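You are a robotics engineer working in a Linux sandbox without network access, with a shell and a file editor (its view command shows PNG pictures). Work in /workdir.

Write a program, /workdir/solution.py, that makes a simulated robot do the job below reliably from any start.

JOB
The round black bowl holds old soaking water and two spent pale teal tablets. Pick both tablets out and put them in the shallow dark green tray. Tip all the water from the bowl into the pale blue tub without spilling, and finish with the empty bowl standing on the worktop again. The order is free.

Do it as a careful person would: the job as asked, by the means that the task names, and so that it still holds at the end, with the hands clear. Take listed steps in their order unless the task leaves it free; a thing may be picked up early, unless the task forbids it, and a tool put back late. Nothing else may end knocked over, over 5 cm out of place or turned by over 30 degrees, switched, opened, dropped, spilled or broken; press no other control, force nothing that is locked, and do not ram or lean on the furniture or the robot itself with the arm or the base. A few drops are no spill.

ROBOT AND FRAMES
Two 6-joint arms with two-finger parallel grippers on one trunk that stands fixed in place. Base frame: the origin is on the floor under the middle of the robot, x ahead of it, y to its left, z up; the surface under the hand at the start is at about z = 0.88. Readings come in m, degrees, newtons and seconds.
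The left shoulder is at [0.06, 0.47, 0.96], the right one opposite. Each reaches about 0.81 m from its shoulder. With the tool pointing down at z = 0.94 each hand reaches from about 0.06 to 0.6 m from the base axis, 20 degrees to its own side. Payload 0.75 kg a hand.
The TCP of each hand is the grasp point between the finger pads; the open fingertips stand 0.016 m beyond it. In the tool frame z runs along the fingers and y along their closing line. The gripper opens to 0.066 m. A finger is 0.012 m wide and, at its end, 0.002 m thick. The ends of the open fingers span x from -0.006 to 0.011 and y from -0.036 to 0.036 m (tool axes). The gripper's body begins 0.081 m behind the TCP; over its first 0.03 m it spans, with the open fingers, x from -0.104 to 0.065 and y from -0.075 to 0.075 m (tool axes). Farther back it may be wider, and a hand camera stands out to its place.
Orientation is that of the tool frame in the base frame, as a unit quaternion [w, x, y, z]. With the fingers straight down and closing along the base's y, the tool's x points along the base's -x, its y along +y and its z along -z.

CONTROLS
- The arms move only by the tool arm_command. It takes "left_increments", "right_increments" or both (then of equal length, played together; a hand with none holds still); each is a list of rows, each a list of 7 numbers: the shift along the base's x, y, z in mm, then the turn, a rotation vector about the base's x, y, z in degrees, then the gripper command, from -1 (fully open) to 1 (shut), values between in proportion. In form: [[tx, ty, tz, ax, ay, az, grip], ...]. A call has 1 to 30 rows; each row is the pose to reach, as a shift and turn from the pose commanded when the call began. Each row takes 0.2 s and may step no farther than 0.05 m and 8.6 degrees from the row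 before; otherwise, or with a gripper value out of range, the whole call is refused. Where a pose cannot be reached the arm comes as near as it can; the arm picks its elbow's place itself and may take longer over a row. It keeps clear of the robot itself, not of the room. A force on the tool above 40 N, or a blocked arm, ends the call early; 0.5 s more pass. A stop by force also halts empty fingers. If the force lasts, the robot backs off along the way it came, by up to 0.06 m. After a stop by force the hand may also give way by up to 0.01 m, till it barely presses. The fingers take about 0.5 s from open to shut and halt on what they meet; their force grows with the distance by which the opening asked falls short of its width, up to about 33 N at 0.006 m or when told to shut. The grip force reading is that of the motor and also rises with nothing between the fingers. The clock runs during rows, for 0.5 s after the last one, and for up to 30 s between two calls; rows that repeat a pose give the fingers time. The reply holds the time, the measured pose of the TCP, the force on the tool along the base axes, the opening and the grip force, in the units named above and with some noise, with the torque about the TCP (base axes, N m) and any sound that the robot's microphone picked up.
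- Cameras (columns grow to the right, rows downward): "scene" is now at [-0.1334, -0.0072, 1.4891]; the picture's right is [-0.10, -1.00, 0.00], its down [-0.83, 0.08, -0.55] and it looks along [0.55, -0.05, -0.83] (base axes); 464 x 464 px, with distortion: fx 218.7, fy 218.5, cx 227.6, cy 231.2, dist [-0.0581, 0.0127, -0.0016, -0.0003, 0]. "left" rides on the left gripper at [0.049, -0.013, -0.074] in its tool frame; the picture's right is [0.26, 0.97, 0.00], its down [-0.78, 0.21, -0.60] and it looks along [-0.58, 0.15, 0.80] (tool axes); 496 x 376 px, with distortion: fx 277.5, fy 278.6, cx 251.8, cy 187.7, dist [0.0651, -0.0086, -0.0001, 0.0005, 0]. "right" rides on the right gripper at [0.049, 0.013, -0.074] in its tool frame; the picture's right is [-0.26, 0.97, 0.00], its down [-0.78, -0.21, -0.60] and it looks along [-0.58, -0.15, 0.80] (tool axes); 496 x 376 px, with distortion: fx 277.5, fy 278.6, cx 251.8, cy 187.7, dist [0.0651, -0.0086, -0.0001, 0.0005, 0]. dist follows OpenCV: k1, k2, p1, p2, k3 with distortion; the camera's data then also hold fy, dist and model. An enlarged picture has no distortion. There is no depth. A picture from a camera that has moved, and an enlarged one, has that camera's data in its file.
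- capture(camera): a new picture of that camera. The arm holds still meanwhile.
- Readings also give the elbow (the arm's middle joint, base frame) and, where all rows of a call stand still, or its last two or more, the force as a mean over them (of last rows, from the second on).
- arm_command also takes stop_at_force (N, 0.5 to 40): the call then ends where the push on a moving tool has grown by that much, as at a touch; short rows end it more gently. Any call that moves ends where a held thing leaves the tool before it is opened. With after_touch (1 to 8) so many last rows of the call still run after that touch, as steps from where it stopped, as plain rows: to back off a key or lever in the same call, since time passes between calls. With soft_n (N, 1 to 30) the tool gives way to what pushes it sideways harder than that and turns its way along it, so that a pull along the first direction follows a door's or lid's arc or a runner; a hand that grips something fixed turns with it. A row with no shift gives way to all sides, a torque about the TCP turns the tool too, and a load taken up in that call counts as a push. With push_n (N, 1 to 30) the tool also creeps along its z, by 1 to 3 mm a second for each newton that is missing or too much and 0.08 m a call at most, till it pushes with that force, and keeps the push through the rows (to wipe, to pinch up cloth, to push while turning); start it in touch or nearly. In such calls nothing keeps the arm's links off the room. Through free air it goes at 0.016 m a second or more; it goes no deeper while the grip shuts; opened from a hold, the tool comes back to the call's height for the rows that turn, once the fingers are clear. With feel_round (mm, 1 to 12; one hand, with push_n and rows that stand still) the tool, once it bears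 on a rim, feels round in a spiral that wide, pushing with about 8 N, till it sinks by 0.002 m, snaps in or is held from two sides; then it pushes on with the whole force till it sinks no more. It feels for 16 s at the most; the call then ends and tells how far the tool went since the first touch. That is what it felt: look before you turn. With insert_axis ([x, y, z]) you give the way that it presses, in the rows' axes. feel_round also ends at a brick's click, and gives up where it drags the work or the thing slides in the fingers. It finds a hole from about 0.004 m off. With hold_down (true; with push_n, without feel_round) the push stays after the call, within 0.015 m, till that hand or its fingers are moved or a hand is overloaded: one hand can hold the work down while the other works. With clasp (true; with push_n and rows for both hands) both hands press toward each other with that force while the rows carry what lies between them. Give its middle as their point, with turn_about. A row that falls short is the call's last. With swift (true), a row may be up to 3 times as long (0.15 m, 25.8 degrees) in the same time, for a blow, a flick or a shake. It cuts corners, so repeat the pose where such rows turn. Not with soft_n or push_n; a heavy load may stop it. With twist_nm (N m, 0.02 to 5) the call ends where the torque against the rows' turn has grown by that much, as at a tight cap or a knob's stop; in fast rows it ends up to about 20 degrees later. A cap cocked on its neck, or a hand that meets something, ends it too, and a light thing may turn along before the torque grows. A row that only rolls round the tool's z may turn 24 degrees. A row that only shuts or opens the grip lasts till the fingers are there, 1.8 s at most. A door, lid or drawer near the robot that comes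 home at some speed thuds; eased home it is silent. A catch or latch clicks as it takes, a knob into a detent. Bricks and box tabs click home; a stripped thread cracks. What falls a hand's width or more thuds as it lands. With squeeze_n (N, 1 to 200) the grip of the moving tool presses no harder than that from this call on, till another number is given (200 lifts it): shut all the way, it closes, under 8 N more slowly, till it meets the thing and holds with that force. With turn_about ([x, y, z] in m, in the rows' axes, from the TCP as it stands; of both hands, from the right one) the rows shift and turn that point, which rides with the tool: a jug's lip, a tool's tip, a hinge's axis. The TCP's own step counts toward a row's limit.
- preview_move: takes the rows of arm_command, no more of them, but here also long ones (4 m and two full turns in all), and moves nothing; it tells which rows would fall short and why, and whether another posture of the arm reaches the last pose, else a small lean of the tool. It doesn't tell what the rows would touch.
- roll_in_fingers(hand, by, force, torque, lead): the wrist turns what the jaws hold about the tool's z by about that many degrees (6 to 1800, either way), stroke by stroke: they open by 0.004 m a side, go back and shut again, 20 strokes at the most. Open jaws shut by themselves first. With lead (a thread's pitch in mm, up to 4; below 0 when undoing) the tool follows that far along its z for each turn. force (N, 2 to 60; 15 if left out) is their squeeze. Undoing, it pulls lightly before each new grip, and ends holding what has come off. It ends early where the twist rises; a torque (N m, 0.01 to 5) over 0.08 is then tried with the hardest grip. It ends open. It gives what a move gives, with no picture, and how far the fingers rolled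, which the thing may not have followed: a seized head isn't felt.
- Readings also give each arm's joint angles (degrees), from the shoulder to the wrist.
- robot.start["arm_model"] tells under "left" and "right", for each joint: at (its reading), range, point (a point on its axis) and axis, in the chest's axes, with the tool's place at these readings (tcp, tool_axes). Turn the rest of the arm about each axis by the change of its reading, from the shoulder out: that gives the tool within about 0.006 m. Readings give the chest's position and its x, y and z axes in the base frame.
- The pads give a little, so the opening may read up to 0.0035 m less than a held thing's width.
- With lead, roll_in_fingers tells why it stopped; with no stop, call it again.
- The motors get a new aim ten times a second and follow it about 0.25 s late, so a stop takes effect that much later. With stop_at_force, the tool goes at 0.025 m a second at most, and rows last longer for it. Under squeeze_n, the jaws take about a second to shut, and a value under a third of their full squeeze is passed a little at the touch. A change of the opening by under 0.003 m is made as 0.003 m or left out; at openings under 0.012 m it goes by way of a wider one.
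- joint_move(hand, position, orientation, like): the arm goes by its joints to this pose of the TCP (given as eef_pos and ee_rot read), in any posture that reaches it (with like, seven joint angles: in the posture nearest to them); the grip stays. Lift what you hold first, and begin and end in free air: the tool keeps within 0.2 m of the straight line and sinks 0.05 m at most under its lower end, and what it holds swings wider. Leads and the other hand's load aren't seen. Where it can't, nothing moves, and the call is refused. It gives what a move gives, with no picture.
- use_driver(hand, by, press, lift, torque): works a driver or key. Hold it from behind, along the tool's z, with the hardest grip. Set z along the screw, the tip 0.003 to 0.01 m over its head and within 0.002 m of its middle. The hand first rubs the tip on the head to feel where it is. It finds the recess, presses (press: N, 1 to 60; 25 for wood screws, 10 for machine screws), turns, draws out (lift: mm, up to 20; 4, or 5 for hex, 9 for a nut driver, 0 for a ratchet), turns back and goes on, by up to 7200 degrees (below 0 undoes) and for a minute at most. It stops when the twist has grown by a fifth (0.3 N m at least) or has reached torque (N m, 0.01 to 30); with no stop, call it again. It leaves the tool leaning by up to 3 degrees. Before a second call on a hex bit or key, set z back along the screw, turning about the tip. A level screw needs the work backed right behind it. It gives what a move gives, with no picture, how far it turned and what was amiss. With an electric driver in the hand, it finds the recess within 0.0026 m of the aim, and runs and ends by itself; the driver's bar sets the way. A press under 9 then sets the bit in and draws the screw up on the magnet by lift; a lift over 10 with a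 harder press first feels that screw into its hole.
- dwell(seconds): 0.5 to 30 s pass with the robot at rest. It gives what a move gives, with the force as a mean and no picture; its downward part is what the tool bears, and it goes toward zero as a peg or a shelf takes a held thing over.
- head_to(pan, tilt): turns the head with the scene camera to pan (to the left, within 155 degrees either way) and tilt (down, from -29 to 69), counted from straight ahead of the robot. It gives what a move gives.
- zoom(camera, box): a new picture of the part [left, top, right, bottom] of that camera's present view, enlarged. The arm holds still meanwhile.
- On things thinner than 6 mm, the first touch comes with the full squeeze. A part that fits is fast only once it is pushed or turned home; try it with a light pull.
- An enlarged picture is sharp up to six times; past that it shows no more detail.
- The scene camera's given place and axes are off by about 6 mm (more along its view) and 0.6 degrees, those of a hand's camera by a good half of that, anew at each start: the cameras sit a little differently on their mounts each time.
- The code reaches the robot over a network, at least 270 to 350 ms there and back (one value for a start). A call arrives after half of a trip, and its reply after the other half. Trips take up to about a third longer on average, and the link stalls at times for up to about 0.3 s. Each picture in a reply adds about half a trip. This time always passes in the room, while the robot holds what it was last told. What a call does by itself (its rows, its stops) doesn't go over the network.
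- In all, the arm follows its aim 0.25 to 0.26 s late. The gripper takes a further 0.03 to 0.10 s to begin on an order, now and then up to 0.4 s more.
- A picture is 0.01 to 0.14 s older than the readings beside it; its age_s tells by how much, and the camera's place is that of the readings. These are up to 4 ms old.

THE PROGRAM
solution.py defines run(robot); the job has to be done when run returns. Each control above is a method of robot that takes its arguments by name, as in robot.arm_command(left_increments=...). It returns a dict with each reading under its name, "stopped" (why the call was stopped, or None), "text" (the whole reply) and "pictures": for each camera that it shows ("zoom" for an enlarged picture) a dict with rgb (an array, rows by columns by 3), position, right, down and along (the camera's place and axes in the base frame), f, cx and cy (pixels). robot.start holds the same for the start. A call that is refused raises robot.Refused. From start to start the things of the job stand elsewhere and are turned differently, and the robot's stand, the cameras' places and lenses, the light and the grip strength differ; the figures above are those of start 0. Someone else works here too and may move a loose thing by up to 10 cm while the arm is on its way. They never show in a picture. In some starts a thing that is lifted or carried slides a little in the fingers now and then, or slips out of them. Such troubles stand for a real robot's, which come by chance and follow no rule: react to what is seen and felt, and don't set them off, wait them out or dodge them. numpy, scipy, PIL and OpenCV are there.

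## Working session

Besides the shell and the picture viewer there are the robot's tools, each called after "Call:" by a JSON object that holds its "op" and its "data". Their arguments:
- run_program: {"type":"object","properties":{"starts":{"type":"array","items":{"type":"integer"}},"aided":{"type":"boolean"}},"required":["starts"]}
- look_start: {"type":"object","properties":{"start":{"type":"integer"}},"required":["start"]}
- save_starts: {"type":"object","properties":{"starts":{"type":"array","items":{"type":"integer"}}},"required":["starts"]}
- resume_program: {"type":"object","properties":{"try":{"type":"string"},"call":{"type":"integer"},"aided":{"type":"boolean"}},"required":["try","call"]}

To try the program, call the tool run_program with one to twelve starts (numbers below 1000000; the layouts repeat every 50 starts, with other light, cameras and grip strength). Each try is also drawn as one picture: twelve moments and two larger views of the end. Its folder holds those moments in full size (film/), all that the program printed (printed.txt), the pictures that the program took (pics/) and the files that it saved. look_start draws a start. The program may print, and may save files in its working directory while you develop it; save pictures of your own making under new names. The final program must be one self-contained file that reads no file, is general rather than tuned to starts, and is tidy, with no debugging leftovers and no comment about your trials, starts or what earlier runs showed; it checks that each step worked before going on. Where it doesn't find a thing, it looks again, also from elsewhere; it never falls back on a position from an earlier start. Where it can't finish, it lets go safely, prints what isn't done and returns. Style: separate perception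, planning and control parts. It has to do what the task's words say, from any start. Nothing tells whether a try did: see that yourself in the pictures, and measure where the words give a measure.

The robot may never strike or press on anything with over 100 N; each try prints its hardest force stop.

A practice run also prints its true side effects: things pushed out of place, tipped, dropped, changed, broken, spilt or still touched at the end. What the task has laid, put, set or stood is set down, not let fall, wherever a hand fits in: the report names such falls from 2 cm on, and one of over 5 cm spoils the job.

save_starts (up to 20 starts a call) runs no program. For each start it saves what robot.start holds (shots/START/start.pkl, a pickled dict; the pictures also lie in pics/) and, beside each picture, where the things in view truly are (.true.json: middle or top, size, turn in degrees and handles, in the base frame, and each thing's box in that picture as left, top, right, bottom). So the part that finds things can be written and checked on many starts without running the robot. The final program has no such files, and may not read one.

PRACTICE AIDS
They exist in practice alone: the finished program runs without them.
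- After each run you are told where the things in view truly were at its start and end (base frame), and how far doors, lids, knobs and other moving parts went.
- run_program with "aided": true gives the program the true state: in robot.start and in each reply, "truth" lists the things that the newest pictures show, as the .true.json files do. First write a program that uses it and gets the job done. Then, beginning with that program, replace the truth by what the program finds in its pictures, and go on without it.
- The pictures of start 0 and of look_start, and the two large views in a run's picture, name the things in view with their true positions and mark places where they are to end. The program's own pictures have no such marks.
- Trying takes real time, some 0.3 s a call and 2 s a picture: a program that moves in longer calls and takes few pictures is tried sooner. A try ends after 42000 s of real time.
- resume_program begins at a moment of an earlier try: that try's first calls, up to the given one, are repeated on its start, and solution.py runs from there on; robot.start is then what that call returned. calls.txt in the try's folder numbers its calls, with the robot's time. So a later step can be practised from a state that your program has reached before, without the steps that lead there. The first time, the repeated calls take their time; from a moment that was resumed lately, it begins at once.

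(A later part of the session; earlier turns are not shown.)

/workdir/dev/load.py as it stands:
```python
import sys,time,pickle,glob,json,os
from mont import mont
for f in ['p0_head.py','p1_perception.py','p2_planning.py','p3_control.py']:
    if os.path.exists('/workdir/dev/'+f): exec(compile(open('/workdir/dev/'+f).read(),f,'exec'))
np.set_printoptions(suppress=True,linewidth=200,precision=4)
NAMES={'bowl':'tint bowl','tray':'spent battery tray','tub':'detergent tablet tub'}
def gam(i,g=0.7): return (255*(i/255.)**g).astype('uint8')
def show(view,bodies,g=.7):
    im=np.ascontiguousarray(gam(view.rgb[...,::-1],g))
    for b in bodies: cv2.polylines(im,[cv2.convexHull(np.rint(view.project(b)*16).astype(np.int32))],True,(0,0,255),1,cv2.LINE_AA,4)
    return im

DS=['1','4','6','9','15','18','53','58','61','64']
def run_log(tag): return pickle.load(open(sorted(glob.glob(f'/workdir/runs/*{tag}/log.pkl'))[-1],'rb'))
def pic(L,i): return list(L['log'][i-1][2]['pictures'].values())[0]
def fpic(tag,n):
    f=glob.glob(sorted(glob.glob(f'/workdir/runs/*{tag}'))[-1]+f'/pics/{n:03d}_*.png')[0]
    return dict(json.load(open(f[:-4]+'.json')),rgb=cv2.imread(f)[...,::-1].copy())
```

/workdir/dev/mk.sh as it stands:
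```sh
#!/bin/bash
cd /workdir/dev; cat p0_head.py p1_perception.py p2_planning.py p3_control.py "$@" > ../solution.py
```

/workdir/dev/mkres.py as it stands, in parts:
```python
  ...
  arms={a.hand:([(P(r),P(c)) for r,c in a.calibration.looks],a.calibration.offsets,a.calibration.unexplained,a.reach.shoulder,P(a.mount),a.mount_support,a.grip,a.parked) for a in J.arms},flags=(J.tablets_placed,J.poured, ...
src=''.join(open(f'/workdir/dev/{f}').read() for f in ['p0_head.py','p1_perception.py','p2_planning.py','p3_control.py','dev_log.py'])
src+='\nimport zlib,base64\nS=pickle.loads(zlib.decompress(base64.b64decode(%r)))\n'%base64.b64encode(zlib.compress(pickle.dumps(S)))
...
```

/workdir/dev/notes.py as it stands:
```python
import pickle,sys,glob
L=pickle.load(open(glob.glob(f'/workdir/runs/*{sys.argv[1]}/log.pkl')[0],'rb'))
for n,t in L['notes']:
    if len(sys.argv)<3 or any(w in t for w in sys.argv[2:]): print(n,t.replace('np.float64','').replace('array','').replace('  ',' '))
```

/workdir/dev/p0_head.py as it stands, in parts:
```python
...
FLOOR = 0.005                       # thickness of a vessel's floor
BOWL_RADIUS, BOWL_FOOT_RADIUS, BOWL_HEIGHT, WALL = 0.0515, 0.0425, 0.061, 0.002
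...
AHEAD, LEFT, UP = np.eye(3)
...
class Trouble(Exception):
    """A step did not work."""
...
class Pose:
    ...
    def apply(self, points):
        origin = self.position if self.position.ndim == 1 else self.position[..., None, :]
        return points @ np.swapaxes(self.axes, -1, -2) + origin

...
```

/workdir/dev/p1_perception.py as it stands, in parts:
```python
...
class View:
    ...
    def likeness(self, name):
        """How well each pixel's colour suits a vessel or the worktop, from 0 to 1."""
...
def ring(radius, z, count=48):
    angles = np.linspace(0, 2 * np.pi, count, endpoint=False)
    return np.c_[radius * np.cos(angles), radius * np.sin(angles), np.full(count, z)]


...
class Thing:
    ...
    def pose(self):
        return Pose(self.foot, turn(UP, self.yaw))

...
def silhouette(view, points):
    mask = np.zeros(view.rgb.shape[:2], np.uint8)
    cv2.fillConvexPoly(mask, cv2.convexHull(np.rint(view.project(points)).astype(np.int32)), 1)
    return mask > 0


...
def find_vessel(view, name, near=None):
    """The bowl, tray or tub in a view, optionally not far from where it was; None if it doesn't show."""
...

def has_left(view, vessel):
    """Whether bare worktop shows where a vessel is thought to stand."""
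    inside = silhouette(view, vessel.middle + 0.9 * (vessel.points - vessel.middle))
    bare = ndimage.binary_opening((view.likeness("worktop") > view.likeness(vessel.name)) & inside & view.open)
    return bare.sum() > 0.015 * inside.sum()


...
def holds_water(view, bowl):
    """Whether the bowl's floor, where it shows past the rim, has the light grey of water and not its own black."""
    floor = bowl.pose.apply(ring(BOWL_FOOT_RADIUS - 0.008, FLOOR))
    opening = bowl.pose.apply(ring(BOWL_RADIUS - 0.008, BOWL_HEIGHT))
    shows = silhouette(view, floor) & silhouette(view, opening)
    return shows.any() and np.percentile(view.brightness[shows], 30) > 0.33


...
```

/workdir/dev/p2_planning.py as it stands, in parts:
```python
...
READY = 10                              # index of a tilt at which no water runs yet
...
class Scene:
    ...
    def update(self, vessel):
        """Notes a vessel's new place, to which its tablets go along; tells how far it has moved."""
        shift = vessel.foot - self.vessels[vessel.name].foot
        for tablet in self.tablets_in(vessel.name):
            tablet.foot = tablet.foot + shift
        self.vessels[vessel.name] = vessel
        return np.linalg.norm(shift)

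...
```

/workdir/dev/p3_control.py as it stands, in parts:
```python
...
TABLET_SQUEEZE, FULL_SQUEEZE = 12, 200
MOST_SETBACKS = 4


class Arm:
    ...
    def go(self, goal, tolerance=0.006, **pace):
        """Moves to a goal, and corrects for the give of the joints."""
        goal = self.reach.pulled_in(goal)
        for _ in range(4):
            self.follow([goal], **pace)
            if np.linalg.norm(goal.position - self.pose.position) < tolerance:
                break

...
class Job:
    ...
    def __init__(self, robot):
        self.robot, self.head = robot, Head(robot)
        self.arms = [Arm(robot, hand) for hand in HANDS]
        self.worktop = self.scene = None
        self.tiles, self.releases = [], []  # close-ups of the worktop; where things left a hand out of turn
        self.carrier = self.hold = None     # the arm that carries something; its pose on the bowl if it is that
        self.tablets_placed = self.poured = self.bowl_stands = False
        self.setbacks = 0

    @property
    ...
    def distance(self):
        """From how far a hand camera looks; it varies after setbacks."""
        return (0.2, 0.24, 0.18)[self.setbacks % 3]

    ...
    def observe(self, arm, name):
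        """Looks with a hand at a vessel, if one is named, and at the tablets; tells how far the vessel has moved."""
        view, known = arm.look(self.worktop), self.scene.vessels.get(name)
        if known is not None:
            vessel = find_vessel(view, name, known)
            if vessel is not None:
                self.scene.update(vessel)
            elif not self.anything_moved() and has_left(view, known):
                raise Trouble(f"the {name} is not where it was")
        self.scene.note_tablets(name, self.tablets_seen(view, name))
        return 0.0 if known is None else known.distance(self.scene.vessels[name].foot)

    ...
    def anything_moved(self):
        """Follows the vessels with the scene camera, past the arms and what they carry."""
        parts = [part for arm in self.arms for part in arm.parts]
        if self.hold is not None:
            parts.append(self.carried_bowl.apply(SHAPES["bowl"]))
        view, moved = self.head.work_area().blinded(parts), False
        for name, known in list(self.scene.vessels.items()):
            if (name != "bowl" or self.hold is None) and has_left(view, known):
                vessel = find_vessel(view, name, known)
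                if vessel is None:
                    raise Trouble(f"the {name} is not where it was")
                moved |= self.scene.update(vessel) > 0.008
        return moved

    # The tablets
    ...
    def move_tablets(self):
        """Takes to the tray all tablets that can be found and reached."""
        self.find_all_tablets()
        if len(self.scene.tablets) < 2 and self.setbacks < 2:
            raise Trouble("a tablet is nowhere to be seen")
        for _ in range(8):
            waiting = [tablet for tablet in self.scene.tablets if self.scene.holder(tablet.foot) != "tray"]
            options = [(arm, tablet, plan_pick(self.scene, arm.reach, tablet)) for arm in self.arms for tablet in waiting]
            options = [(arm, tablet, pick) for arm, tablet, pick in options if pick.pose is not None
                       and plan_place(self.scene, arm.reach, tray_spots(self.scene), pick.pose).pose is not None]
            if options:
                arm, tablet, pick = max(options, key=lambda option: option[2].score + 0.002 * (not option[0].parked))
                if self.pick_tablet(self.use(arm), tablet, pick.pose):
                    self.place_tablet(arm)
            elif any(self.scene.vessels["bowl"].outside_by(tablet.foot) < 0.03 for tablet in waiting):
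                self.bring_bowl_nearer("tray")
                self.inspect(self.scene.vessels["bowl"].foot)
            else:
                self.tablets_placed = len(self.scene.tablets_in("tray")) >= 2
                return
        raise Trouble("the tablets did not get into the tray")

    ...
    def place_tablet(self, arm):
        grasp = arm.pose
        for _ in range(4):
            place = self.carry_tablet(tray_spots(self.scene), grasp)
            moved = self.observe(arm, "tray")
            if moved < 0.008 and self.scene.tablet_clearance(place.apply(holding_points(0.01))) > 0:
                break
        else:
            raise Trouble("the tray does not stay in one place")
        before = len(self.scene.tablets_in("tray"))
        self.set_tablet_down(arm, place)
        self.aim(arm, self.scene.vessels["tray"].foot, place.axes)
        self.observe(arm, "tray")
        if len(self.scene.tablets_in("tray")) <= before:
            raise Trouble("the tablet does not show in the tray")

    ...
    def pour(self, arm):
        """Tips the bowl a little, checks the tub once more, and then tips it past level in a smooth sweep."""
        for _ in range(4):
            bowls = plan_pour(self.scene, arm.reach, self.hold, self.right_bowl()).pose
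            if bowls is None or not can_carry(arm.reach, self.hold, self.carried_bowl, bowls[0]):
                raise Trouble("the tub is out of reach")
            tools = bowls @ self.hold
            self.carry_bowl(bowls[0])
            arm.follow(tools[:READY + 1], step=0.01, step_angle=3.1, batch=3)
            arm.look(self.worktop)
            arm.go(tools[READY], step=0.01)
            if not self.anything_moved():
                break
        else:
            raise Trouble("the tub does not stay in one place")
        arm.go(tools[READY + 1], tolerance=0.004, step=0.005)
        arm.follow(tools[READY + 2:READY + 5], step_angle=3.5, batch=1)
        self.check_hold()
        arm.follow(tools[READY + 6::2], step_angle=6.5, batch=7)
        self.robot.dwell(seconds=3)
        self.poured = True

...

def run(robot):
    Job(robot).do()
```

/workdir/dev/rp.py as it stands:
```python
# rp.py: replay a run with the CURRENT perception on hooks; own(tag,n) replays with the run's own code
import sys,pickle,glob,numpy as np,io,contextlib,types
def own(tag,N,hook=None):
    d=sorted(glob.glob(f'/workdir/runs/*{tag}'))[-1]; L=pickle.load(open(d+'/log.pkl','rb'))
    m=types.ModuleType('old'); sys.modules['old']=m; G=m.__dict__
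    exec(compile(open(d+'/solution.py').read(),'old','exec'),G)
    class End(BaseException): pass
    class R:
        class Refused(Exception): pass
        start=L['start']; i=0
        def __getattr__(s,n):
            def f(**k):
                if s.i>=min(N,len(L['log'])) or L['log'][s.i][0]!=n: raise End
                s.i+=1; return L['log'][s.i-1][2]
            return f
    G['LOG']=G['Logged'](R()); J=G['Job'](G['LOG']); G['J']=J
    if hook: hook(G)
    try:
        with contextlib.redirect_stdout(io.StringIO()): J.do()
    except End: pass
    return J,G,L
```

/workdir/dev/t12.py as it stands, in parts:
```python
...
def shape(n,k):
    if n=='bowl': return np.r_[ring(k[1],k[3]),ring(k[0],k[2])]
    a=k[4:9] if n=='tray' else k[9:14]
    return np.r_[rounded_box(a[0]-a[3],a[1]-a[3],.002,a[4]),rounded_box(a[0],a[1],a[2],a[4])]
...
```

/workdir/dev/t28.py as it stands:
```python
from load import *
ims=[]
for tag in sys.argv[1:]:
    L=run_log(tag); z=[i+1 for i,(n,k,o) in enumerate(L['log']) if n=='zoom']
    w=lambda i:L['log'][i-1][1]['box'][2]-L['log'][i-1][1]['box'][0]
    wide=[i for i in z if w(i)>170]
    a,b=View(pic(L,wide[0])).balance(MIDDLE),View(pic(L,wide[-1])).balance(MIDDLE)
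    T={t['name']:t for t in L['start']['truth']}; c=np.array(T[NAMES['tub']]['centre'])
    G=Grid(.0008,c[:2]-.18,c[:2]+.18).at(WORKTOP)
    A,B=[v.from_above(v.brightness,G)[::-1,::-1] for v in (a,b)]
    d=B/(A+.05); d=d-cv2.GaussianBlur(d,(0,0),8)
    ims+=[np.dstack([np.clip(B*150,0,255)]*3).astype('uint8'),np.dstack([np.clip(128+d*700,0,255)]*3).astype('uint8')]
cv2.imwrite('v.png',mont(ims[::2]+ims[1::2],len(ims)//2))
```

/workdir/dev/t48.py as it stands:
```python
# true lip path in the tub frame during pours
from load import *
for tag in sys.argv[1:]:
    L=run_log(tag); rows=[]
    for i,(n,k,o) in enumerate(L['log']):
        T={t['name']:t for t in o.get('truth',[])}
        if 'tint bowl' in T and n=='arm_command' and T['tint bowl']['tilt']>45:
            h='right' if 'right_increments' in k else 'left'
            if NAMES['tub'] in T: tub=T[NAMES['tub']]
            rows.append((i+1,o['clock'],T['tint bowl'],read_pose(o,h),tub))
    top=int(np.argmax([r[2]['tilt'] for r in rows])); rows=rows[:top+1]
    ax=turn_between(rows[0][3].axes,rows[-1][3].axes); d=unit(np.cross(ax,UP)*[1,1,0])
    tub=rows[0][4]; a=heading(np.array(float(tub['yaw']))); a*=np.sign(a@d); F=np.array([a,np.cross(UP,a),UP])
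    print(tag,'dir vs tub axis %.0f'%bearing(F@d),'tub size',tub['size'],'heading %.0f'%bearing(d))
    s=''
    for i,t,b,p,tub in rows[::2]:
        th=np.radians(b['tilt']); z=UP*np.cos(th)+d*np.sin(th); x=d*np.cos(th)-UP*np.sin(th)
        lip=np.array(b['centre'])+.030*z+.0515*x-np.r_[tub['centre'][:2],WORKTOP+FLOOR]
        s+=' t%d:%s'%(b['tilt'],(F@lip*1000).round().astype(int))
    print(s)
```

```bash
cd /workdir/dev; python notes.py 024_start4 | grep -v "locate True\| look " | cut -c1-150 | sed -n 8,60p; python tr.py 024_start4 2 | head -0; python tr.py 024_start4 2 130 | tr '|' '\n' | awk 'NR%4==0' | tr '\n' '|' | cut -c1-900
```

```text
12 find_tablets [tablet(0.6557 0.0625 y-0 s0.84)]
15 find_tablets [tablet(0.4552 0.1665 y0 s0.61)]
18 find_tablets [tablet(0.4557 0.1658 y-0 s0.86)]
19 set_gap left 0.032 -> 0.0313
21 find_tablets [tablet(0.4555 0.1659 y0 s0.83)]
36 lower left miss [ 0.1 -0.1 1.3] F 12.1 P[0.4614 0.1649 0.8952] yaw-10 lean-10 margin 0.035
37 set_gap left 0.0 -> 0.0227
38 pick_tablet True
51 find_vessel tray tray(0.6759 0.0705 y85 s0.51)
51 find_tablets [tablet(0.6561 0.0643 y0 s1.00)]
56 locate False
56 find_vessel tray None
57 has_left bowl False
57 has_left tray False
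57 has_left tub False
57 anything_moved False
57 has_left tray True
57 place_tablet TROUBLE the tray is not where it was
57 move_tablets TROUBLE the tray is not where it was
91 lower left miss [ 1.8 -0.7 2.7] F 13.7 P[0.3715 0.3097 0.8976] yaw15 lean45 margin 0.045
92 set_gap left 0.035 -> 0.0351
97 find_vessel bowl bowl(0.3931 0.1819 y-0 s1.00)
98 range_error [ 0.0001 -0.0002 -0.0014]
99 find_vessel bowl bowl(0.3918 0.1804 y-0 s0.97)
99 find_vessel tray tray(0.6387 0.0729 y-5 s1.00)
99 find_vessel tub tub(0.4881 -0.1144 y43 s1.00)
102 survey None
103 find_tablets [tablet(0.6543 0.0633 y0 s0.84)]
105 find_tablets [tablet(0.3771 0.3129 y0 s1.00)]
107 find_tablets [tablet(0.3770 0.3123 y-0 s0.95)]
108 set_gap left 0.032 -> 0.0324
110 find_tablets [tablet(0.3774 0.3125 y-0 s1.00)]
124 lower left miss [ 0.5 -0. -0.1] F 17.9 P[0.381 0.3122 0.896 ] yaw-4 lean-0 margin 0.0788
125 set_gap left 0.0 -> 0.0
126 set_gap left 0.032 -> 0.0311
128 pick_tablet TROUBLE the fingers missed the tablet
128 move_tablets TROUBLE the fingers missed the tablet
 41 arm_ tab(492 143 908 t171) | 45 arm_ tab(549 116 925 t150) | 49 arm_ tab(607 91 936 t130) | 54 arm_ tab(654 82 931 t122) | 60 arm_ tab(641 107 933 t121) | 64 arm_ tab(590 144 925 t121) | 68 arm_ tab(544 180 938 t123) | 72 arm_ tab(494 216 937 t124) | 76 arm_ tab(444 253 944 t124) | 80 arm_ tab(392 292 922 t125) | 85 arm_ tab(374 303 907 t125) | 89 arm_ tab(372 303 891 t127) | |Exception ignored on flushing sys.stdout:
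BrokenPipeError: [Errno 32] Broken pipe
```

```bash
cd /workdir/dev; python tr.py 024_start4 108 130 | cut -c1-300; python - <<'E'
from load import *
L=run_log('024_start4')
ims=[gam(pic(L,i)['rgb'][...,::-1],.7) for i in (51,56)]+[cv2.resize(gam(pic(L,57)['rgb'][...,::-1],.7),(376,376))]
cv2.imwrite('v.png',np.hstack(ims))
E
```

```text
113 arm_ tab(448 270 884 t180) | 
```

View /workdir/dev/v.png

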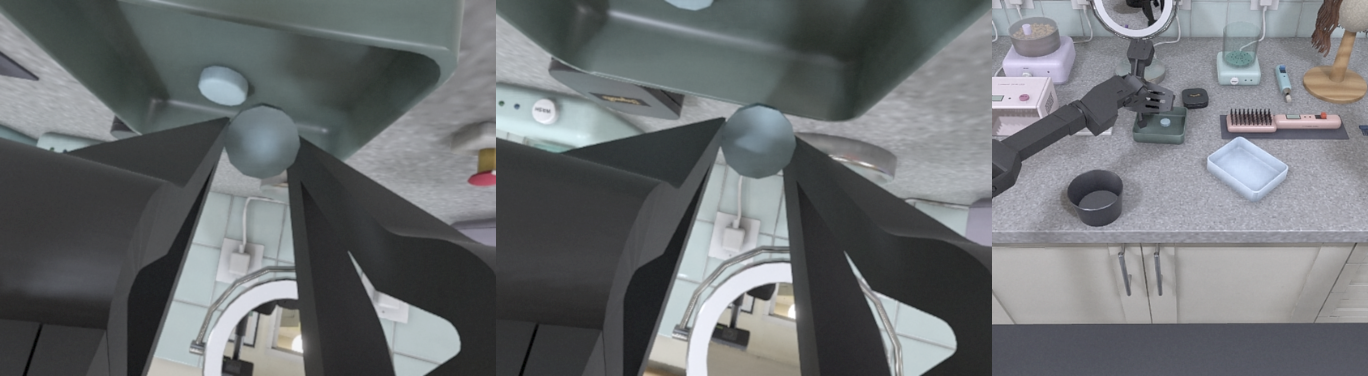

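```bash
cd /workdir/dev; python - <<'E'
def sub(f,a,b):
    s=open(f).read(); assert s.count(a)==1,(f,a,s.count(a)); open(f,'w').write(s.replace(a,b))
f='p3_control.py'
sub(f,'''            if vessel is not None:
                self.scene.update(vessel)
            elif''','''            if vessel is not None and (vessel.support > SURE or known.distance(vessel.foot) < NUDGE):
                self.scene.update(vessel)
            elif''')
sub(f,'''            if (name != "bowl" or self.hold is None) and has_left(view, known):
                vessel = find_vessel(view, name, known)
                if vessel is None:
                    raise Trouble(f"the {name} is not where it was")
                moved |= self.scene.update(vessel) > 0.008
        return moved
''','''            if name == "bowl" and self.hold is not None:
                continue
            vessel, left = find_vessel(view, name, known), has_left(view, known)
            if vessel is None and left:
                raise Trouble(f"the {name} is not where it was")
            if vessel is not None and (left or vessel.support > SURE and known.distance(vessel.foot) > NUDGE):
                moved |= self.scene.update(vessel) > NUDGE
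        return moved
''')
sub(f,"MOST_SETBACKS = 4\n","SURE = 0.7              # the support with which a fit is trusted on its own\nNUDGE = 0.008           # a vessel that seems to have moved less than this stands where it stood\nMOST_SETBACKS = 10\n")
sub(f,"if moved < 0.008 and self.scene.tablet_clearance","if moved < NUDGE and self.scene.tablet_clearance")
sub(f,'''            arm.go(tools[READY], step=0.01)
            if not self.anything_moved():
                break
        else:
            raise Trouble("the tub does not stay in one place")
        arm.go(tools[READY + 1], tolerance=0.004, step=0.005)
''','''            arm.go(tools[READY], step=0.01)
            if not self.anything_moved():
                arm.go(tools[READY + 1], tolerance=0.004, step=0.005)
                if not self.anything_moved():
                    break
        else:
            raise Trouble("the tub does not stay in one place")
''')
sub(f,'''        if len(self.scene.tablets) < 2 and self.setbacks < 2:
            raise Trouble("a tablet is nowhere to be seen")
''','''        if len(self.scene.tablets) < 2 and self.vain_searches < 3:
            self.vain_searches += 1
            raise Trouble("a tablet is nowhere to be seen")
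''')
sub(f,"        self.setbacks = 0\n","        self.setbacks = self.vain_searches = 0\n")
s=open('dev_log.py').read()
s=s.replace("def run(robot):","MOST_SETBACKS=6\ndef run(robot):"); open('dev_log.py','w').write(s)
E
./mk.sh dev_log.py; cat > t52.py <<'E'
# scene-camera vessel checks of old runs with the current finder: would anything be flagged wrongly?
from load import *
from rp import own
for tag in sys.argv[1:]:
    V=[]
    def hook(G):
        h=G['has_left']
        def w(v,t):
            V.append((len(G['LOG'].log),v,Thing(t.name,t.foot.copy(),t.yaw))); return h(v,t)
        G['has_left']=w
    J,G,L=own(tag,9999,hook); out=[]; t0=time.time()
    for n,v,t in V:
        v.__class__=View; f=find_vessel(v,t.name,t); left=has_left(v,t)
        if left or f is None or t.distance(f.foot)>.004: out.append('%d%s %s%s %s'%(n,L['log'][n-1][0][0],t.name,' LEFT'*bool(left),'none' if f is None else 'd%.0f s%.2f'%(t.distance(f.foot)*1000,f.support)))
    print(tag,len(V),'%.2fs'%((time.time()-t0)/len(V)),' | '.join(out),flush=True)
E
python t52.py 017_start16 017_start4 017_start1 017_start2 017_start7 017_start3 014_start4 014_start7
```

```text
017_start16 7 0.10s 51z bowl LEFT d9 s0.98 | 101z bowl LEFT d4 s0.97 | 101z tray none
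017_start4 4 0.08s 59z tray none | 59z tray none
017_start1 14 0.11s 105z bowl LEFT d6 s0.98 | 105z tray none | 128z bowl LEFT d1 s0.97 | 128z tray none | 192z tray none
017_start2 14 0.07s 114z bowl none | 114z tray none | 114z tub none | 114z bowl none | 120z bowl d7 s0.97 | 120z tray none | 190z tray none
017_start7 14 0.09s 103z bowl LEFT d4 s0.97 | 103z tray none | 129z bowl LEFT d3 s0.76 | 129z tray none | 129z tub d4 s0.57 | 205z tray none | 205z tub d5 s0.49 | 224z bowl LEFT d12 s0.96
017_start3 14 0.09s 106z bowl LEFT d1 s0.97 | 106z tray none | 131z bowl LEFT d1 s0.96 | 131z tray none | 131z tub d21 s0.72 | 201z tray none | 217z bowl LEFT d5 s0.95
014_start4 24 0.08s 41z bowl d5 s0.95 | 83z bowl d7 s0.96 | 126z tray none | 143z bowl d6 s1.00 | 152z bowl none | 152z tray none | 152z tub none | 207z tray none | 207z tub none
014_start7 16 0.07s 40z bowl LEFT d2 s0.97 | 83z bowl LEFT d2 s0.97 | 123z bowl none | 123z tray none | 123z tub none | 169z tray none | 169z tub none | 190z tub LEFT d21 s0.98
```

```bash
cd /workdir/dev; python - <<'E'
def sub(f,a,b):
    s=open(f).read(); assert s.count(a)==1,(f,a,s.count(a)); open(f,'w').write(s.replace(a,b))
f='p3_control.py'
sub(f,'''            vessel, left = find_vessel(view, name, known), has_left(view, known)
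            if vessel is None and left:
                raise Trouble(f"the {name} is not where it was")
            if vessel is not None and (left or vessel.support > SURE and known.distance(vessel.foot) > NUDGE):
                moved |= self.scene.update(vessel) > NUDGE
''','''            vessel = find_vessel(view, name, known)
            if vessel is not None and vessel.support > SURE:
                moved |= self.scene.update(vessel) > NUDGE
            elif has_left(view, known) and (vessel is None or known.distance(vessel.foot) > NUDGE):
                raise Trouble(f"the {name} is not where it was")
''')
sub(f,"SURE = 0.7              #","SURE = 0.85             #")
f='p1_perception.py'
sub(f,'''def has_left(view, vessel):''','''def floor_in_sight(view, bowl, inset):
    """The mask of where the bowl's floor shows past its rim."""
    floor, opening = ring(BOWL_FOOT_RADIUS - inset, FLOOR), ring(BOWL_RADIUS - inset, BOWL_HEIGHT)
    return silhouette(view, bowl.pose.apply(floor)) & silhouette(view, bowl.pose.apply(opening))


def has_left(view, vessel):''')
sub(f,'''    bare = ndimage.binary_opening((view.likeness("worktop") > view.likeness(vessel.name)) & inside & view.open)
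    return bare.sum() > 0.015 * inside.sum()
''','''    bare = (view.likeness("worktop") > view.likeness(vessel.name)) & inside & view.open
    if vessel.name == "bowl":
        bare &= ~floor_in_sight(view, vessel, -0.008)      # water is as grey as the worktop
    return ndimage.binary_opening(bare).sum() > 0.015 * inside.sum()
''')
sub(f,'''    """Whether the bowl's floor, where it shows past the rim, has the light grey of water and not its own black."""
    floor = bowl.pose.apply(ring(BOWL_FOOT_RADIUS - 0.008, FLOOR))
    opening = bowl.pose.apply(ring(BOWL_RADIUS - 0.008, BOWL_HEIGHT))
    shows = silhouette(view, floor) & silhouette(view, opening)
''','''    """Whether the bowl's floor has the light grey of water and not its own black."""
    shows = floor_in_sight(view, bowl, 0.008)
''')
E
python t52.py 017_start16 017_start1 017_start7 017_start3 014_start7 | tr '|' '\n' | grep LEFT | tr '\n' '|'; ./mk.sh dev_log.py
```

```text
017_start16 7 0.09s 51z bowl LEFT d9 s0.98 | 224z bowl LEFT d12 s0.96| 190z tub LEFT d21 s0.98|
```

Call:
{"op": "run_program", "data": {"starts": [4,5,8,9,10,6], "aided": true}}

```text
start 4: the program ran to its end; ended at 404 s after 247 calls; force stops 0; side effects: spilled 19 ml or g; something was spilt; picture: runs/025_start4/film.png
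truly, at the start (base frame, m): cleaning tablet middle [0.382, 0.163, 0.888], turned -155.0 degrees; spent battery tray middle [0.639, 0.063, 0.895], turned 175.0 degrees; cleaning tablet middle [0.41, 0.177, 0.888], turned -155.0 degrees; tint bowl middle [0.396, 0.17, 0.91], turned -155.0 degrees; detergent tablet tub middle [0.489, -0.125, 0.897], turned -136.0 degrees; brush cup middle [0.498, -0.58, 0.928], turned 0.0 degrees; powder brush middle [0.47, -0.7, 0.888], turned 0.0 degrees; powder brush middle [0.47, -0.735, 0.888], turned 0.0 degrees; comb middle [0.633, -0.5, 0.883], turned -90.0 degrees; nail lamp start button middle [0.643, 0.365, 0.968], slid to -0.0 (shut 0.0, open 0.003); press-on nail holder middle [0.628, 0.23, 0.894], turned -90.0 degrees; heated hair brush switch middle [0.648, -0.321, 0.916], slid to -0.0 (shut 0.0, open 0.013)
truly, at the end (base frame, m): cleaning tablet middle [0.642, 0.06, 0.887], turned 148.0 degrees; spent battery tray middle [0.632, 0.071, 0.895], turned 175.0 degrees; cleaning tablet middle [0.623, 0.092, 0.887], turned 172.0 degrees; tint bowl middle [0.404, 0.023, 0.91], turned -152.0 degrees; detergent tablet tub middle [0.489, -0.125, 0.897], turned -137.0 degrees; brush cup middle [0.498, -0.58, 0.928], turned 0.0 degrees; powder brush middle [0.47, -0.7, 0.888], turned 0.0 degrees; powder brush middle [0.47, -0.735, 0.888], turned 0.0 degrees; nail polish cap middle [0.646, 0.565, 0.936], turned -63.0 degrees; comb middle [0.633, -0.5, 0.883], turned -90.0 degrees
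truly, parts that move: nail lamp start button slides from 0 (shut) to 3 (open) mm: -0 at the start, -0 to -0 on the way, -0 at the end; heated hair brush switch slides from 0 (shut) to 13 (open) mm: -0 at the start, -0 to -0 on the way, -0 at the end; powder compact lid turns from 0 (shut) to 125 (open) degrees: -0 at the start, -0 to -0 on the way, -0 at the end; make-up mirror switch slides from 0 (shut) to 13 (open) mm: 0 at the start, 0 to 0 on the way, 0 at the end; left vanity bench cupboard door turns from 0 (shut) to 94 (open) degrees: 0 at the start, 0 to 0 on the way, 0 at the end; make-up mirror head turns from 0 (shut) to 30 (open) degrees: 0 at the start, 0 to 0 on the way, 0 at the end; scrub disc turns from 0 (shut) to 360 (open) degrees: -0 at the start, -0 to -0 on the way, -0 at the end; brush washer start button slides from 0 (shut) to 3 (open) mm: -0 at the start, -0 to -0 on the way, -0 at the end
Done.

start 5: the program ran to its end; ended at 346 s after 204 calls; force stops 0; side effects: none; picture: runs/025_start5/film.png
truly, at the start (base frame, m): cleaning tablet middle [0.29, 0.107, 0.888], turned -122.0 degrees; spent battery tray middle [0.514, 0.082, 0.895], turned 59.0 degrees; cleaning tablet middle [0.306, 0.135, 0.888], turned -122.0 degrees; tint bowl middle [0.298, 0.121, 0.91], turned -122.0 degrees; detergent tablet tub middle [0.362, -0.096, 0.897], turned 88.0 degrees; brush cup middle [0.398, -0.58, 0.928], turned 0.0 degrees; nail lamp start button middle [0.543, 0.365, 0.968], slid to -0.0 (shut 0.0, open 0.003); powder brush middle [0.37, -0.7, 0.888], turned 0.0 degrees; press-on nail holder middle [0.528, 0.23, 0.894], turned -90.0 degrees; comb middle [0.533, -0.5, 0.883], turned -90.0 degrees; powder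 brush middle [0.37, -0.735, 0.888], turned 0.0 degrees; press-on nail holder middle [0.583, 0.23, 0.894], turned -90.0 degrees; nail lamp middle [0.573, 0.41, 0.922], turned -90.0 degrees; wig stand middle [0.728, -0.4, 1.048], turned -90.0 degrees; heat mat middle [0.548, -0.23, 0.881], turned -90.0 degrees; heated hair brush middle [0.548, -0.23, 0.901], turned -90.0 degrees
truly, at the end (base frame, m): cleaning tablet middle [0.496, 0.114, 0.887], turned 166.0 degrees; spent battery tray middle [0.513, 0.083, 0.895], turned 59.0 degrees; cleaning tablet middle [0.516, 0.081, 0.887], turned 148.0 degrees; tint bowl middle [0.298, 0.116, 0.91], turned -123.0 degrees; detergent tablet tub middle [0.362, -0.096, 0.897], turned 88.0 degrees; brush cup middle [0.398, -0.58, 0.928], turned 0.0 degrees; nail polish cap middle [0.546, 0.565, 0.936], turned -63.0 degrees; powder brush middle [0.37, -0.7, 0.888], turned 0.0 degrees; comb middle [0.533, -0.5, 0.883], turned -90.0 degrees; nail lamp middle [0.573, 0.41, 0.922], turned -90.0 degrees; powder brush middle [0.37, -0.735, 0.888], turned 0.0 degrees; nail polish cap middle [0.558, 0.61, 0.936], turned -72.0 degrees; nail polish bottle middle [0.546, 0.565, 0.905], turned -63.0 degrees; nail polish cap middle [0.546, 0.655, 0.936], turned -81.0 degrees; nail polish bottle middle [0.558, 0.61, 0.905], turned -72.0 degrees; nail polish bottle middle [0.546, 0.655, 0.905], turned -81.0 degrees
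truly, parts that move: nail lamp start button slides from 0 (shut) to 3 (open) mm: -0 at the start, -0 to -0 on the way, -0 at the end; heated hair brush switch slides from 0 (shut) to 13 (open) mm: -0 at the start, -0 to -0 on the way, -0 at the end; wax warmer dial turns from 0 (shut) to 240 (open) degrees: 0 at the start, 0 to 0 on the way, 0 at the end; powder compact lid turns from 0 (shut) to 125 (open) degrees: -0 at the start, -0 to -0 on the way, -0 at the end; make-up mirror head turns from 0 (shut) to 30 (open) degrees: 0 at the start, 0 to 0 on the way, 0 at the end; make-up mirror switch slides from 0 (shut) to 13 (open) mm: 0 at the start, 0 to 0 on the way, 0 at the end; scrub disc turns from 0 (shut) to 360 (open) degrees: -0 at the start, -0 to -0 on the way, -0 at the end; brush washer start button slides from 0 (shut) to 3 (open) mm: -0 at the start, -0 to -0 on the way, -0 at the end
Done.

start 8: the program ran to its end; ended at 362 s after 208 calls; force stops 0; side effects: none; picture: runs/025_start8/film.png
truly, at the start (base frame, m): spent battery tray middle [0.457, 0.111, 0.895], turned 48.0 degrees; tint bowl middle [0.295, 0.152, 0.91], turned 81.0 degrees; detergent tablet tub middle [0.398, -0.111, 0.897], turned 94.0 degrees; brush cup middle [0.398, -0.53, 0.928], turned 0.0 degrees; powder brush middle [0.37, -0.65, 0.888], turned 0.0 degrees; nail lamp start button middle [0.543, 0.415, 0.968], slid to -0.0 (shut 0.0, open 0.003); press-on nail holder middle [0.528, 0.28, 0.894], turned -90.0 degrees; powder brush middle [0.37, -0.685, 0.888], turned 0.0 degrees; comb middle [0.533, -0.45, 0.883], turned -90.0 degrees; press-on nail holder middle [0.583, 0.28, 0.894], turned -90.0 degrees; nail lamp middle [0.573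, 0.46, 0.922], turned -90.0 degrees; hair dryer middle [0.66, -0.632, 0.922], turned -90.0 degrees
truly, at the end (base frame, m): cleaning tablet middle [0.488, 0.103, 0.887], turned -12.0 degrees; spent battery tray middle [0.457, 0.111, 0.895], turned 48.0 degrees; cleaning tablet middle [0.455, 0.112, 0.887], turned 76.0 degrees; tint bowl middle [0.284, 0.159, 0.91], turned 82.0 degrees; detergent tablet tub middle [0.398, -0.111, 0.897], turned 94.0 degrees; brush cup middle [0.398, -0.53, 0.928], turned 0.0 degrees; powder brush middle [0.37, -0.65, 0.888], turned 0.0 degrees; powder brush middle [0.37, -0.685, 0.888], turned 0.0 degrees; nail polish cap middle [0.546, 0.615, 0.936], turned -63.0 degrees; nail lamp middle [0.573, 0.46, 0.922], turned -90.0 degrees; comb middle [0.533, -0.45, 0.883], turned -90.0 degrees; nail polish bottle middle [0.546, 0.615, 0.905], turned -63.0 degrees; nail polish cap middle [0.558, 0.66, 0.936], turned -72.0 degrees; press-on nail holder middle [0.528, 0.28, 0.894], turned -90.0 degrees; nail polish cap middle [0.546, 0.705, 0.936], turned -81.0 degrees; nail polish bottle middle [0.558, 0.66, 0.905], turned -72.0 degrees
truly, parts that move: nail lamp start button slides from 0 (shut) to 3 (open) mm: -0 at the start, -0 to -0 on the way, -0 at the end; heated hair brush switch slides from 0 (shut) to 13 (open) mm: -0 at the start, -0 to -0 on the way, -0 at the end; powder compact lid turns from 0 (shut) to 125 (open) degrees: -0 at the start, -0 to -0 on the way, -0 at the end; make-up mirror switch slides from 0 (shut) to 13 (open) mm: 0 at the start, 0 to 0 on the way, 0 at the end; make-up mirror head turns from 0 (shut) to 30 (open) degrees: 0 at the start, 0 to 0 on the way, 0 at the end; felt bit turns from 0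 (shut) to 360 (open) degrees: -0 at the start, -0 to -0 on the way, -0 at the end; brush washer start button slides from 0 (shut) to 3 (open) mm: -0 at the start, -0 to -0 on the way, -0 at the end
Done.

start 9: the program ran to its end; ended at 385 s after 233 calls; force stops 0; side effects: none; picture: runs/025_start9/film.png
truly, at the start (base frame, m): cleaning tablet middle [0.355, 0.085, 0.888], turned -33.0 degrees; spent battery tray middle [0.566, 0.071, 0.895], turned 168.0 degrees; cleaning tablet middle [0.329, 0.103, 0.888], turned -33.0 degrees; tint bowl middle [0.342, 0.094, 0.91], turned -33.0 degrees; detergent tablet tub middle [0.35, -0.084, 0.897], turned 118.0 degrees; nail lamp start button middle [0.593, 0.365, 0.968], slid to -0.0 (shut 0.0, open 0.003); press-on nail holder middle [0.578, 0.23, 0.894], turned -90.0 degrees; heated hair brush middle [0.598, -0.23, 0.901], turned -90.0 degrees; press-on nail holder middle [0.633, 0.23, 0.894], turned -90.0 degrees
truly, at the end (base frame, m): cleaning tablet middle [0.572, 0.062, 0.887], turned -33.0 degrees; spent battery tray middle [0.566, 0.071, 0.895], turned 168.0 degrees; cleaning tablet middle [0.544, 0.091, 0.887], turned -60.0 degrees; tint bowl middle [0.331, 0.093, 0.91], turned -29.0 degrees; detergent tablet tub middle [0.35, -0.084, 0.897], turned 119.0 degrees; brush cup middle [0.448, -0.58, 0.928], turned 0.0 degrees; powder brush middle [0.42, -0.7, 0.888], turned 0.0 degrees; nail polish cap middle [0.596, 0.565, 0.936], turned -63.0 degrees; powder brush middle [0.42, -0.735, 0.888], turned 0.0 degrees; comb middle [0.583, -0.5, 0.883], turned -90.0 degrees; nail polish cap middle [0.608, 0.61, 0.936], turned -72.0 degrees; nail polish bottle middle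 [0.596, 0.565, 0.905], turned -63.0 degrees; nail lamp middle [0.623, 0.41, 0.922], turned -90.0 degrees; nail polish cap middle [0.596, 0.655, 0.936], turned -81.0 degrees; nail polish bottle middle [0.608, 0.61, 0.905], turned -72.0 degrees; nail polish bottle middle [0.596, 0.655, 0.905], turned -81.0 degrees
truly, parts that move: nail lamp start button slides from 0 (shut) to 3 (open) mm: -0 at the start, -0 to -0 on the way, -0 at the end; heated hair brush switch slides from 0 (shut) to 13 (open) mm: -0 at the start, -0 to -0 on the way, -0 at the end; powder compact lid turns from 0 (shut) to 125 (open) degrees: -0 at the start, -0 to -0 on the way, -0 at the end; make-up mirror switch slides from 0 (shut) to 13 (open) mm: 0 at the start, 0 to 0 on the way, 0 at the end; brush washer start button slides from 0 (shut) to 3 (open) mm: -0 at the start, -0 to -0 on the way, -0 at the end; make-up mirror head turns from 0 (shut) to 30 (open) degrees: 0 at the start, 0 to 0 on the way, 0 at the end; felt bit turns from 0 (shut) to 360 (open) degrees: -0 at the start, -0 to -0 on the way, -0 at the end
Setback: the left arm was stopped: stopped in row 1 (left hand): the held thing left the tool; the commanded pose is now the measured one
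Done.

start 10: the program ran to its end; ended at 341 s after 203 calls; force stops 0; side effects: none; picture: runs/025_start10/film.png
truly, at the start (base frame, m): cleaning tablet middle [0.371, 0.111, 0.888], turned 163.0 degrees; spent battery tray middle [0.561, 0.107, 0.895], turned -112.0 degrees; cleaning tablet middle [0.401, 0.101, 0.888], turned 163.0 degrees; tint bowl middle [0.386, 0.106, 0.91], turned 163.0 degrees; detergent tablet tub middle [0.457, -0.15, 0.897], turned -141.0 degrees; brush cup middle [0.448, -0.53, 0.928], turned 0.0 degrees; powder brush middle [0.42, -0.65, 0.888], turned 0.0 degrees; powder brush middle [0.42, -0.685, 0.888], turned 0.0 degrees; comb middle [0.583, -0.45, 0.883], turned -90.0 degrees; press-on nail holder middle [0.578, 0.28, 0.894], turned -90.0 degrees; nail lamp start button middle [0.593, 0.415, 0.968], slid to -0.0 (shut 0.0, open 0.003); press-on nail holder middle [0.633, 0.28, 0.894], turned -90.0 degrees
truly, at the end (base frame, m): cleaning tablet middle [0.593, 0.112, 0.887], turned -171.0 degrees; spent battery tray middle [0.555, 0.107, 0.895], turned -112.0 degrees; cleaning tablet middle [0.551, 0.103, 0.887], turned 134.0 degrees; tint bowl middle [0.382, 0.116, 0.91], turned 165.0 degrees; detergent tablet tub middle [0.457, -0.15, 0.897], turned -141.0 degrees; brush cup middle [0.448, -0.53, 0.928], turned 0.0 degrees; powder brush middle [0.42, -0.65, 0.888], turned 0.0 degrees; powder brush middle [0.42, -0.685, 0.888], turned 0.0 degrees; nail polish cap middle [0.596, 0.615, 0.936], turned -63.0 degrees; comb middle [0.583, -0.45, 0.883], turned -90.0 degrees; nail lamp middle [0.623, 0.46, 0.922], turned -90.0 degrees; nail polish bottle middle [0.596, 0.615, 0.905],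 turned -63.0 degrees; nail polish cap middle [0.608, 0.66, 0.936], turned -72.0 degrees; press-on nail holder middle [0.578, 0.28, 0.894], turned -90.0 degrees; nail polish cap middle [0.596, 0.705, 0.936], turned -81.0 degrees
truly, parts that move: nail lamp start button slides from 0 (shut) to 3 (open) mm: -0 at the start, -0 to -0 on the way, -0 at the end; heated hair brush switch slides from 0 (shut) to 13 (open) mm: -0 at the start, -0 to -0 on the way, -0 at the end; powder compact lid turns from 0 (shut) to 125 (open) degrees: -0 at the start, -0 to -0 on the way, -0 at the end; make-up mirror switch slides from 0 (shut) to 13 (open) mm: 0 at the start, 0 to 0 on the way, 0 at the end; make-up mirror head turns from 0 (shut) to 30 (open) degrees: 0 at the start, 0 to 0 on the way, 0 at the end; brush washer start button slides from 0 (shut) to 3 (open) mm: -0 at the start, -0 to -0 on the way, -0 at the end; felt bit turns from 0 (shut) to 360 (open) degrees: -0 at the start, -0 to -0 on the way, -0 at the end; nail buffer switch slides from 0 (shut) to 13 (open) mm: 0 at the start, 0 to 0 on the way, 0 at the end
Done.

start 6: the program ran to its end; ended at 322 s after 197 calls; force stops 0; side effects: none; picture: runs/025_start6/film.png
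truly, at the start (base frame, m): cleaning tablet middle [0.365, -0.023, 0.888], turned 20.0 degrees; spent battery tray middle [0.436, 0.137, 0.895], turned -145.0 degrees; cleaning tablet middle [0.335, -0.035, 0.888], turned 20.0 degrees; tint bowl middle [0.35, -0.029, 0.91], turned 20.0 degrees; detergent tablet tub middle [0.455, -0.208, 0.897], turned -174.0 degrees; press-on nail holder middle [0.578, 0.18, 0.894], turned -90.0 degrees; nail lamp start button middle [0.593, 0.315, 0.968], slid to -0.0 (shut 0.0, open 0.003); heated hair brush middle [0.598, -0.28, 0.901], turned -90.0 degrees
truly, at the end (base frame, m): cleaning tablet middle [0.443, 0.14, 0.887], turned 44.0 degrees; spent battery tray middle [0.431, 0.13, 0.895], turned -146.0 degrees; cleaning tablet middle [0.432, 0.105, 0.887], turned 21.0 degrees; tint bowl middle [0.342, -0.029, 0.91], turned 12.0 degrees; detergent tablet tub middle [0.455, -0.208, 0.897], turned -174.0 degrees; brush cup middle [0.448, -0.63, 0.928], turned 0.0 degrees; nail polish cap middle [0.596, 0.515, 0.936], turned -63.0 degrees; nail lamp start button middle [0.593, 0.315, 0.968], slid to -0.0 (shut 0.0, open 0.003); nail polish cap middle [0.608, 0.56, 0.936], turned -72.0 degrees; nail polish cap middle [0.596, 0.605, 0.936], turned -81.0 degrees; nail polish bottle middle [0.596, 0.515, 0.905], turned -63.0 degrees; powder brush middle [0.42, -0.75, 0.888], turned 0.0 degrees; heated hair brush switch middle [0.598, -0.371, 0.916], slid to -0.0 (shut 0.0, open 0.013); clip tray middle [0.418, 0.75, 0.892], turned -90.0 degrees; hair clip jaw middle [0.414, 0.755, 0.888], turned to -0.0 degrees (shut 0.0, open 20.0); comb middle [0.583, -0.55, 0.883], turned -90.0 degrees
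truly, parts that move: nail lamp start button slides from 0 (shut) to 3 (open) mm: -0 at the start, -0 to -0 on the way, -0 at the end; heated hair brush switch slides from 0 (shut) to 13 (open) mm: -0 at the start, -0 to -0 on the way, -0 at the end; hair clip jaw turns from 0 (shut) to 20 (open) degrees: -0 at the start, -0 to -0 on the way, -0 at the end; felt bit turns from 0 (shut) to 360 (open) degrees: -0 at the start, -0 to -0 on the way, -0 at the end; powder compact lid turns from 0 (shut) to 125 (open) degrees: -0 at the start, -0 to -0 on the way, -0 at the end; make-up mirror switch slides from 0 (shut) to 13 (open) mm: 0 at the start, 0 to 0 on the way, 0 at the end; wax warmer dial turns from 0 (shut) to 240 (open) degrees: 0 at the start, 0 to 0 on the way, 0 at the end; nail buffer switch slides from 0 (shut) to 13 (open) mm: 0 at the start, 0 to 0 on the way, 0 at the end
Done.
```

```bash
cd /workdir/dev
python notes.py 025_start4 take_bowl stand_bowl pour lower set_gap bring "find_vessel tub" holds | tail -22 | cut -c1-150; python t48.py 025_start4 | cut -c1-300; python t28.py 025_start4 025_start5 025_start8 025_start9 025_start10 025_start6; python - <<'E'
import cv2
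im=cv2.imread('/workdir/dev/v.png'); im=im[im.shape[0]//2:]; cv2.imwrite('/workdir/dev/v.png',cv2.resize(im,None,fx=.7,fy=.7,interpolation=cv2.INTER_AREA))
E
```

```text
140 set_gap left 0.0 -> 0.0022
140 take_bowl P[0.3983 0.1754 0.88 ] yaw-90 lean-0
147 find_vessel tub tub(0.4891 -0.1150 y43 s0.88)
157 lower left miss [-0. -0.6 -0.2] F 10.9 P[0.3994 0.0753 0.9328] yaw0 lean-0 margin 0.0573
158 set_gap left 0.026 -> 0.0262
161 stand_bowl None
163 find_vessel tub tub(0.4891 -0.1150 y43 s1.00)
163 bring_bowl_nearer None
169 set_gap right 0.026 -> 0.026
173 find_vessel tub tub(0.4935 -0.1226 y38 s0.74)
183 lower right miss [ 0.9 -0.6 -3.8] F 5.9 P[ 0.372 -0.0062 0.932 ] yaw-45 lean-10 margin 0.0441
184 set_gap right 0.0 -> 0.0036
184 take_bowl P[0.4034 0.0292 0.88 ] yaw43 lean-0
204 find_vessel tub tub(0.4887 -0.1153 y44 s1.00)
207 find_vessel tub tub(0.4889 -0.1151 y44 s1.00)
213 pour None
227 find_vessel tub tub(0.4929 -0.1174 y38 s0.75)
238 lower right miss [ 0.6 0.7 -1.6] F 10.1 P[ 0.372 -0.0062 0.932 ] yaw-45 lean-10 margin 0.0441
239 set_gap right 0.026 -> 0.0263
242 stand_bowl None
245 find_vessel tub tub(0.4891 -0.1149 y43 s1.00)
247 holds_water False
025_start4 dir vs tub axis 2 tub size [0.14, 0.11, 0.035] heading -135
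 t78:[23 -8 42]
```

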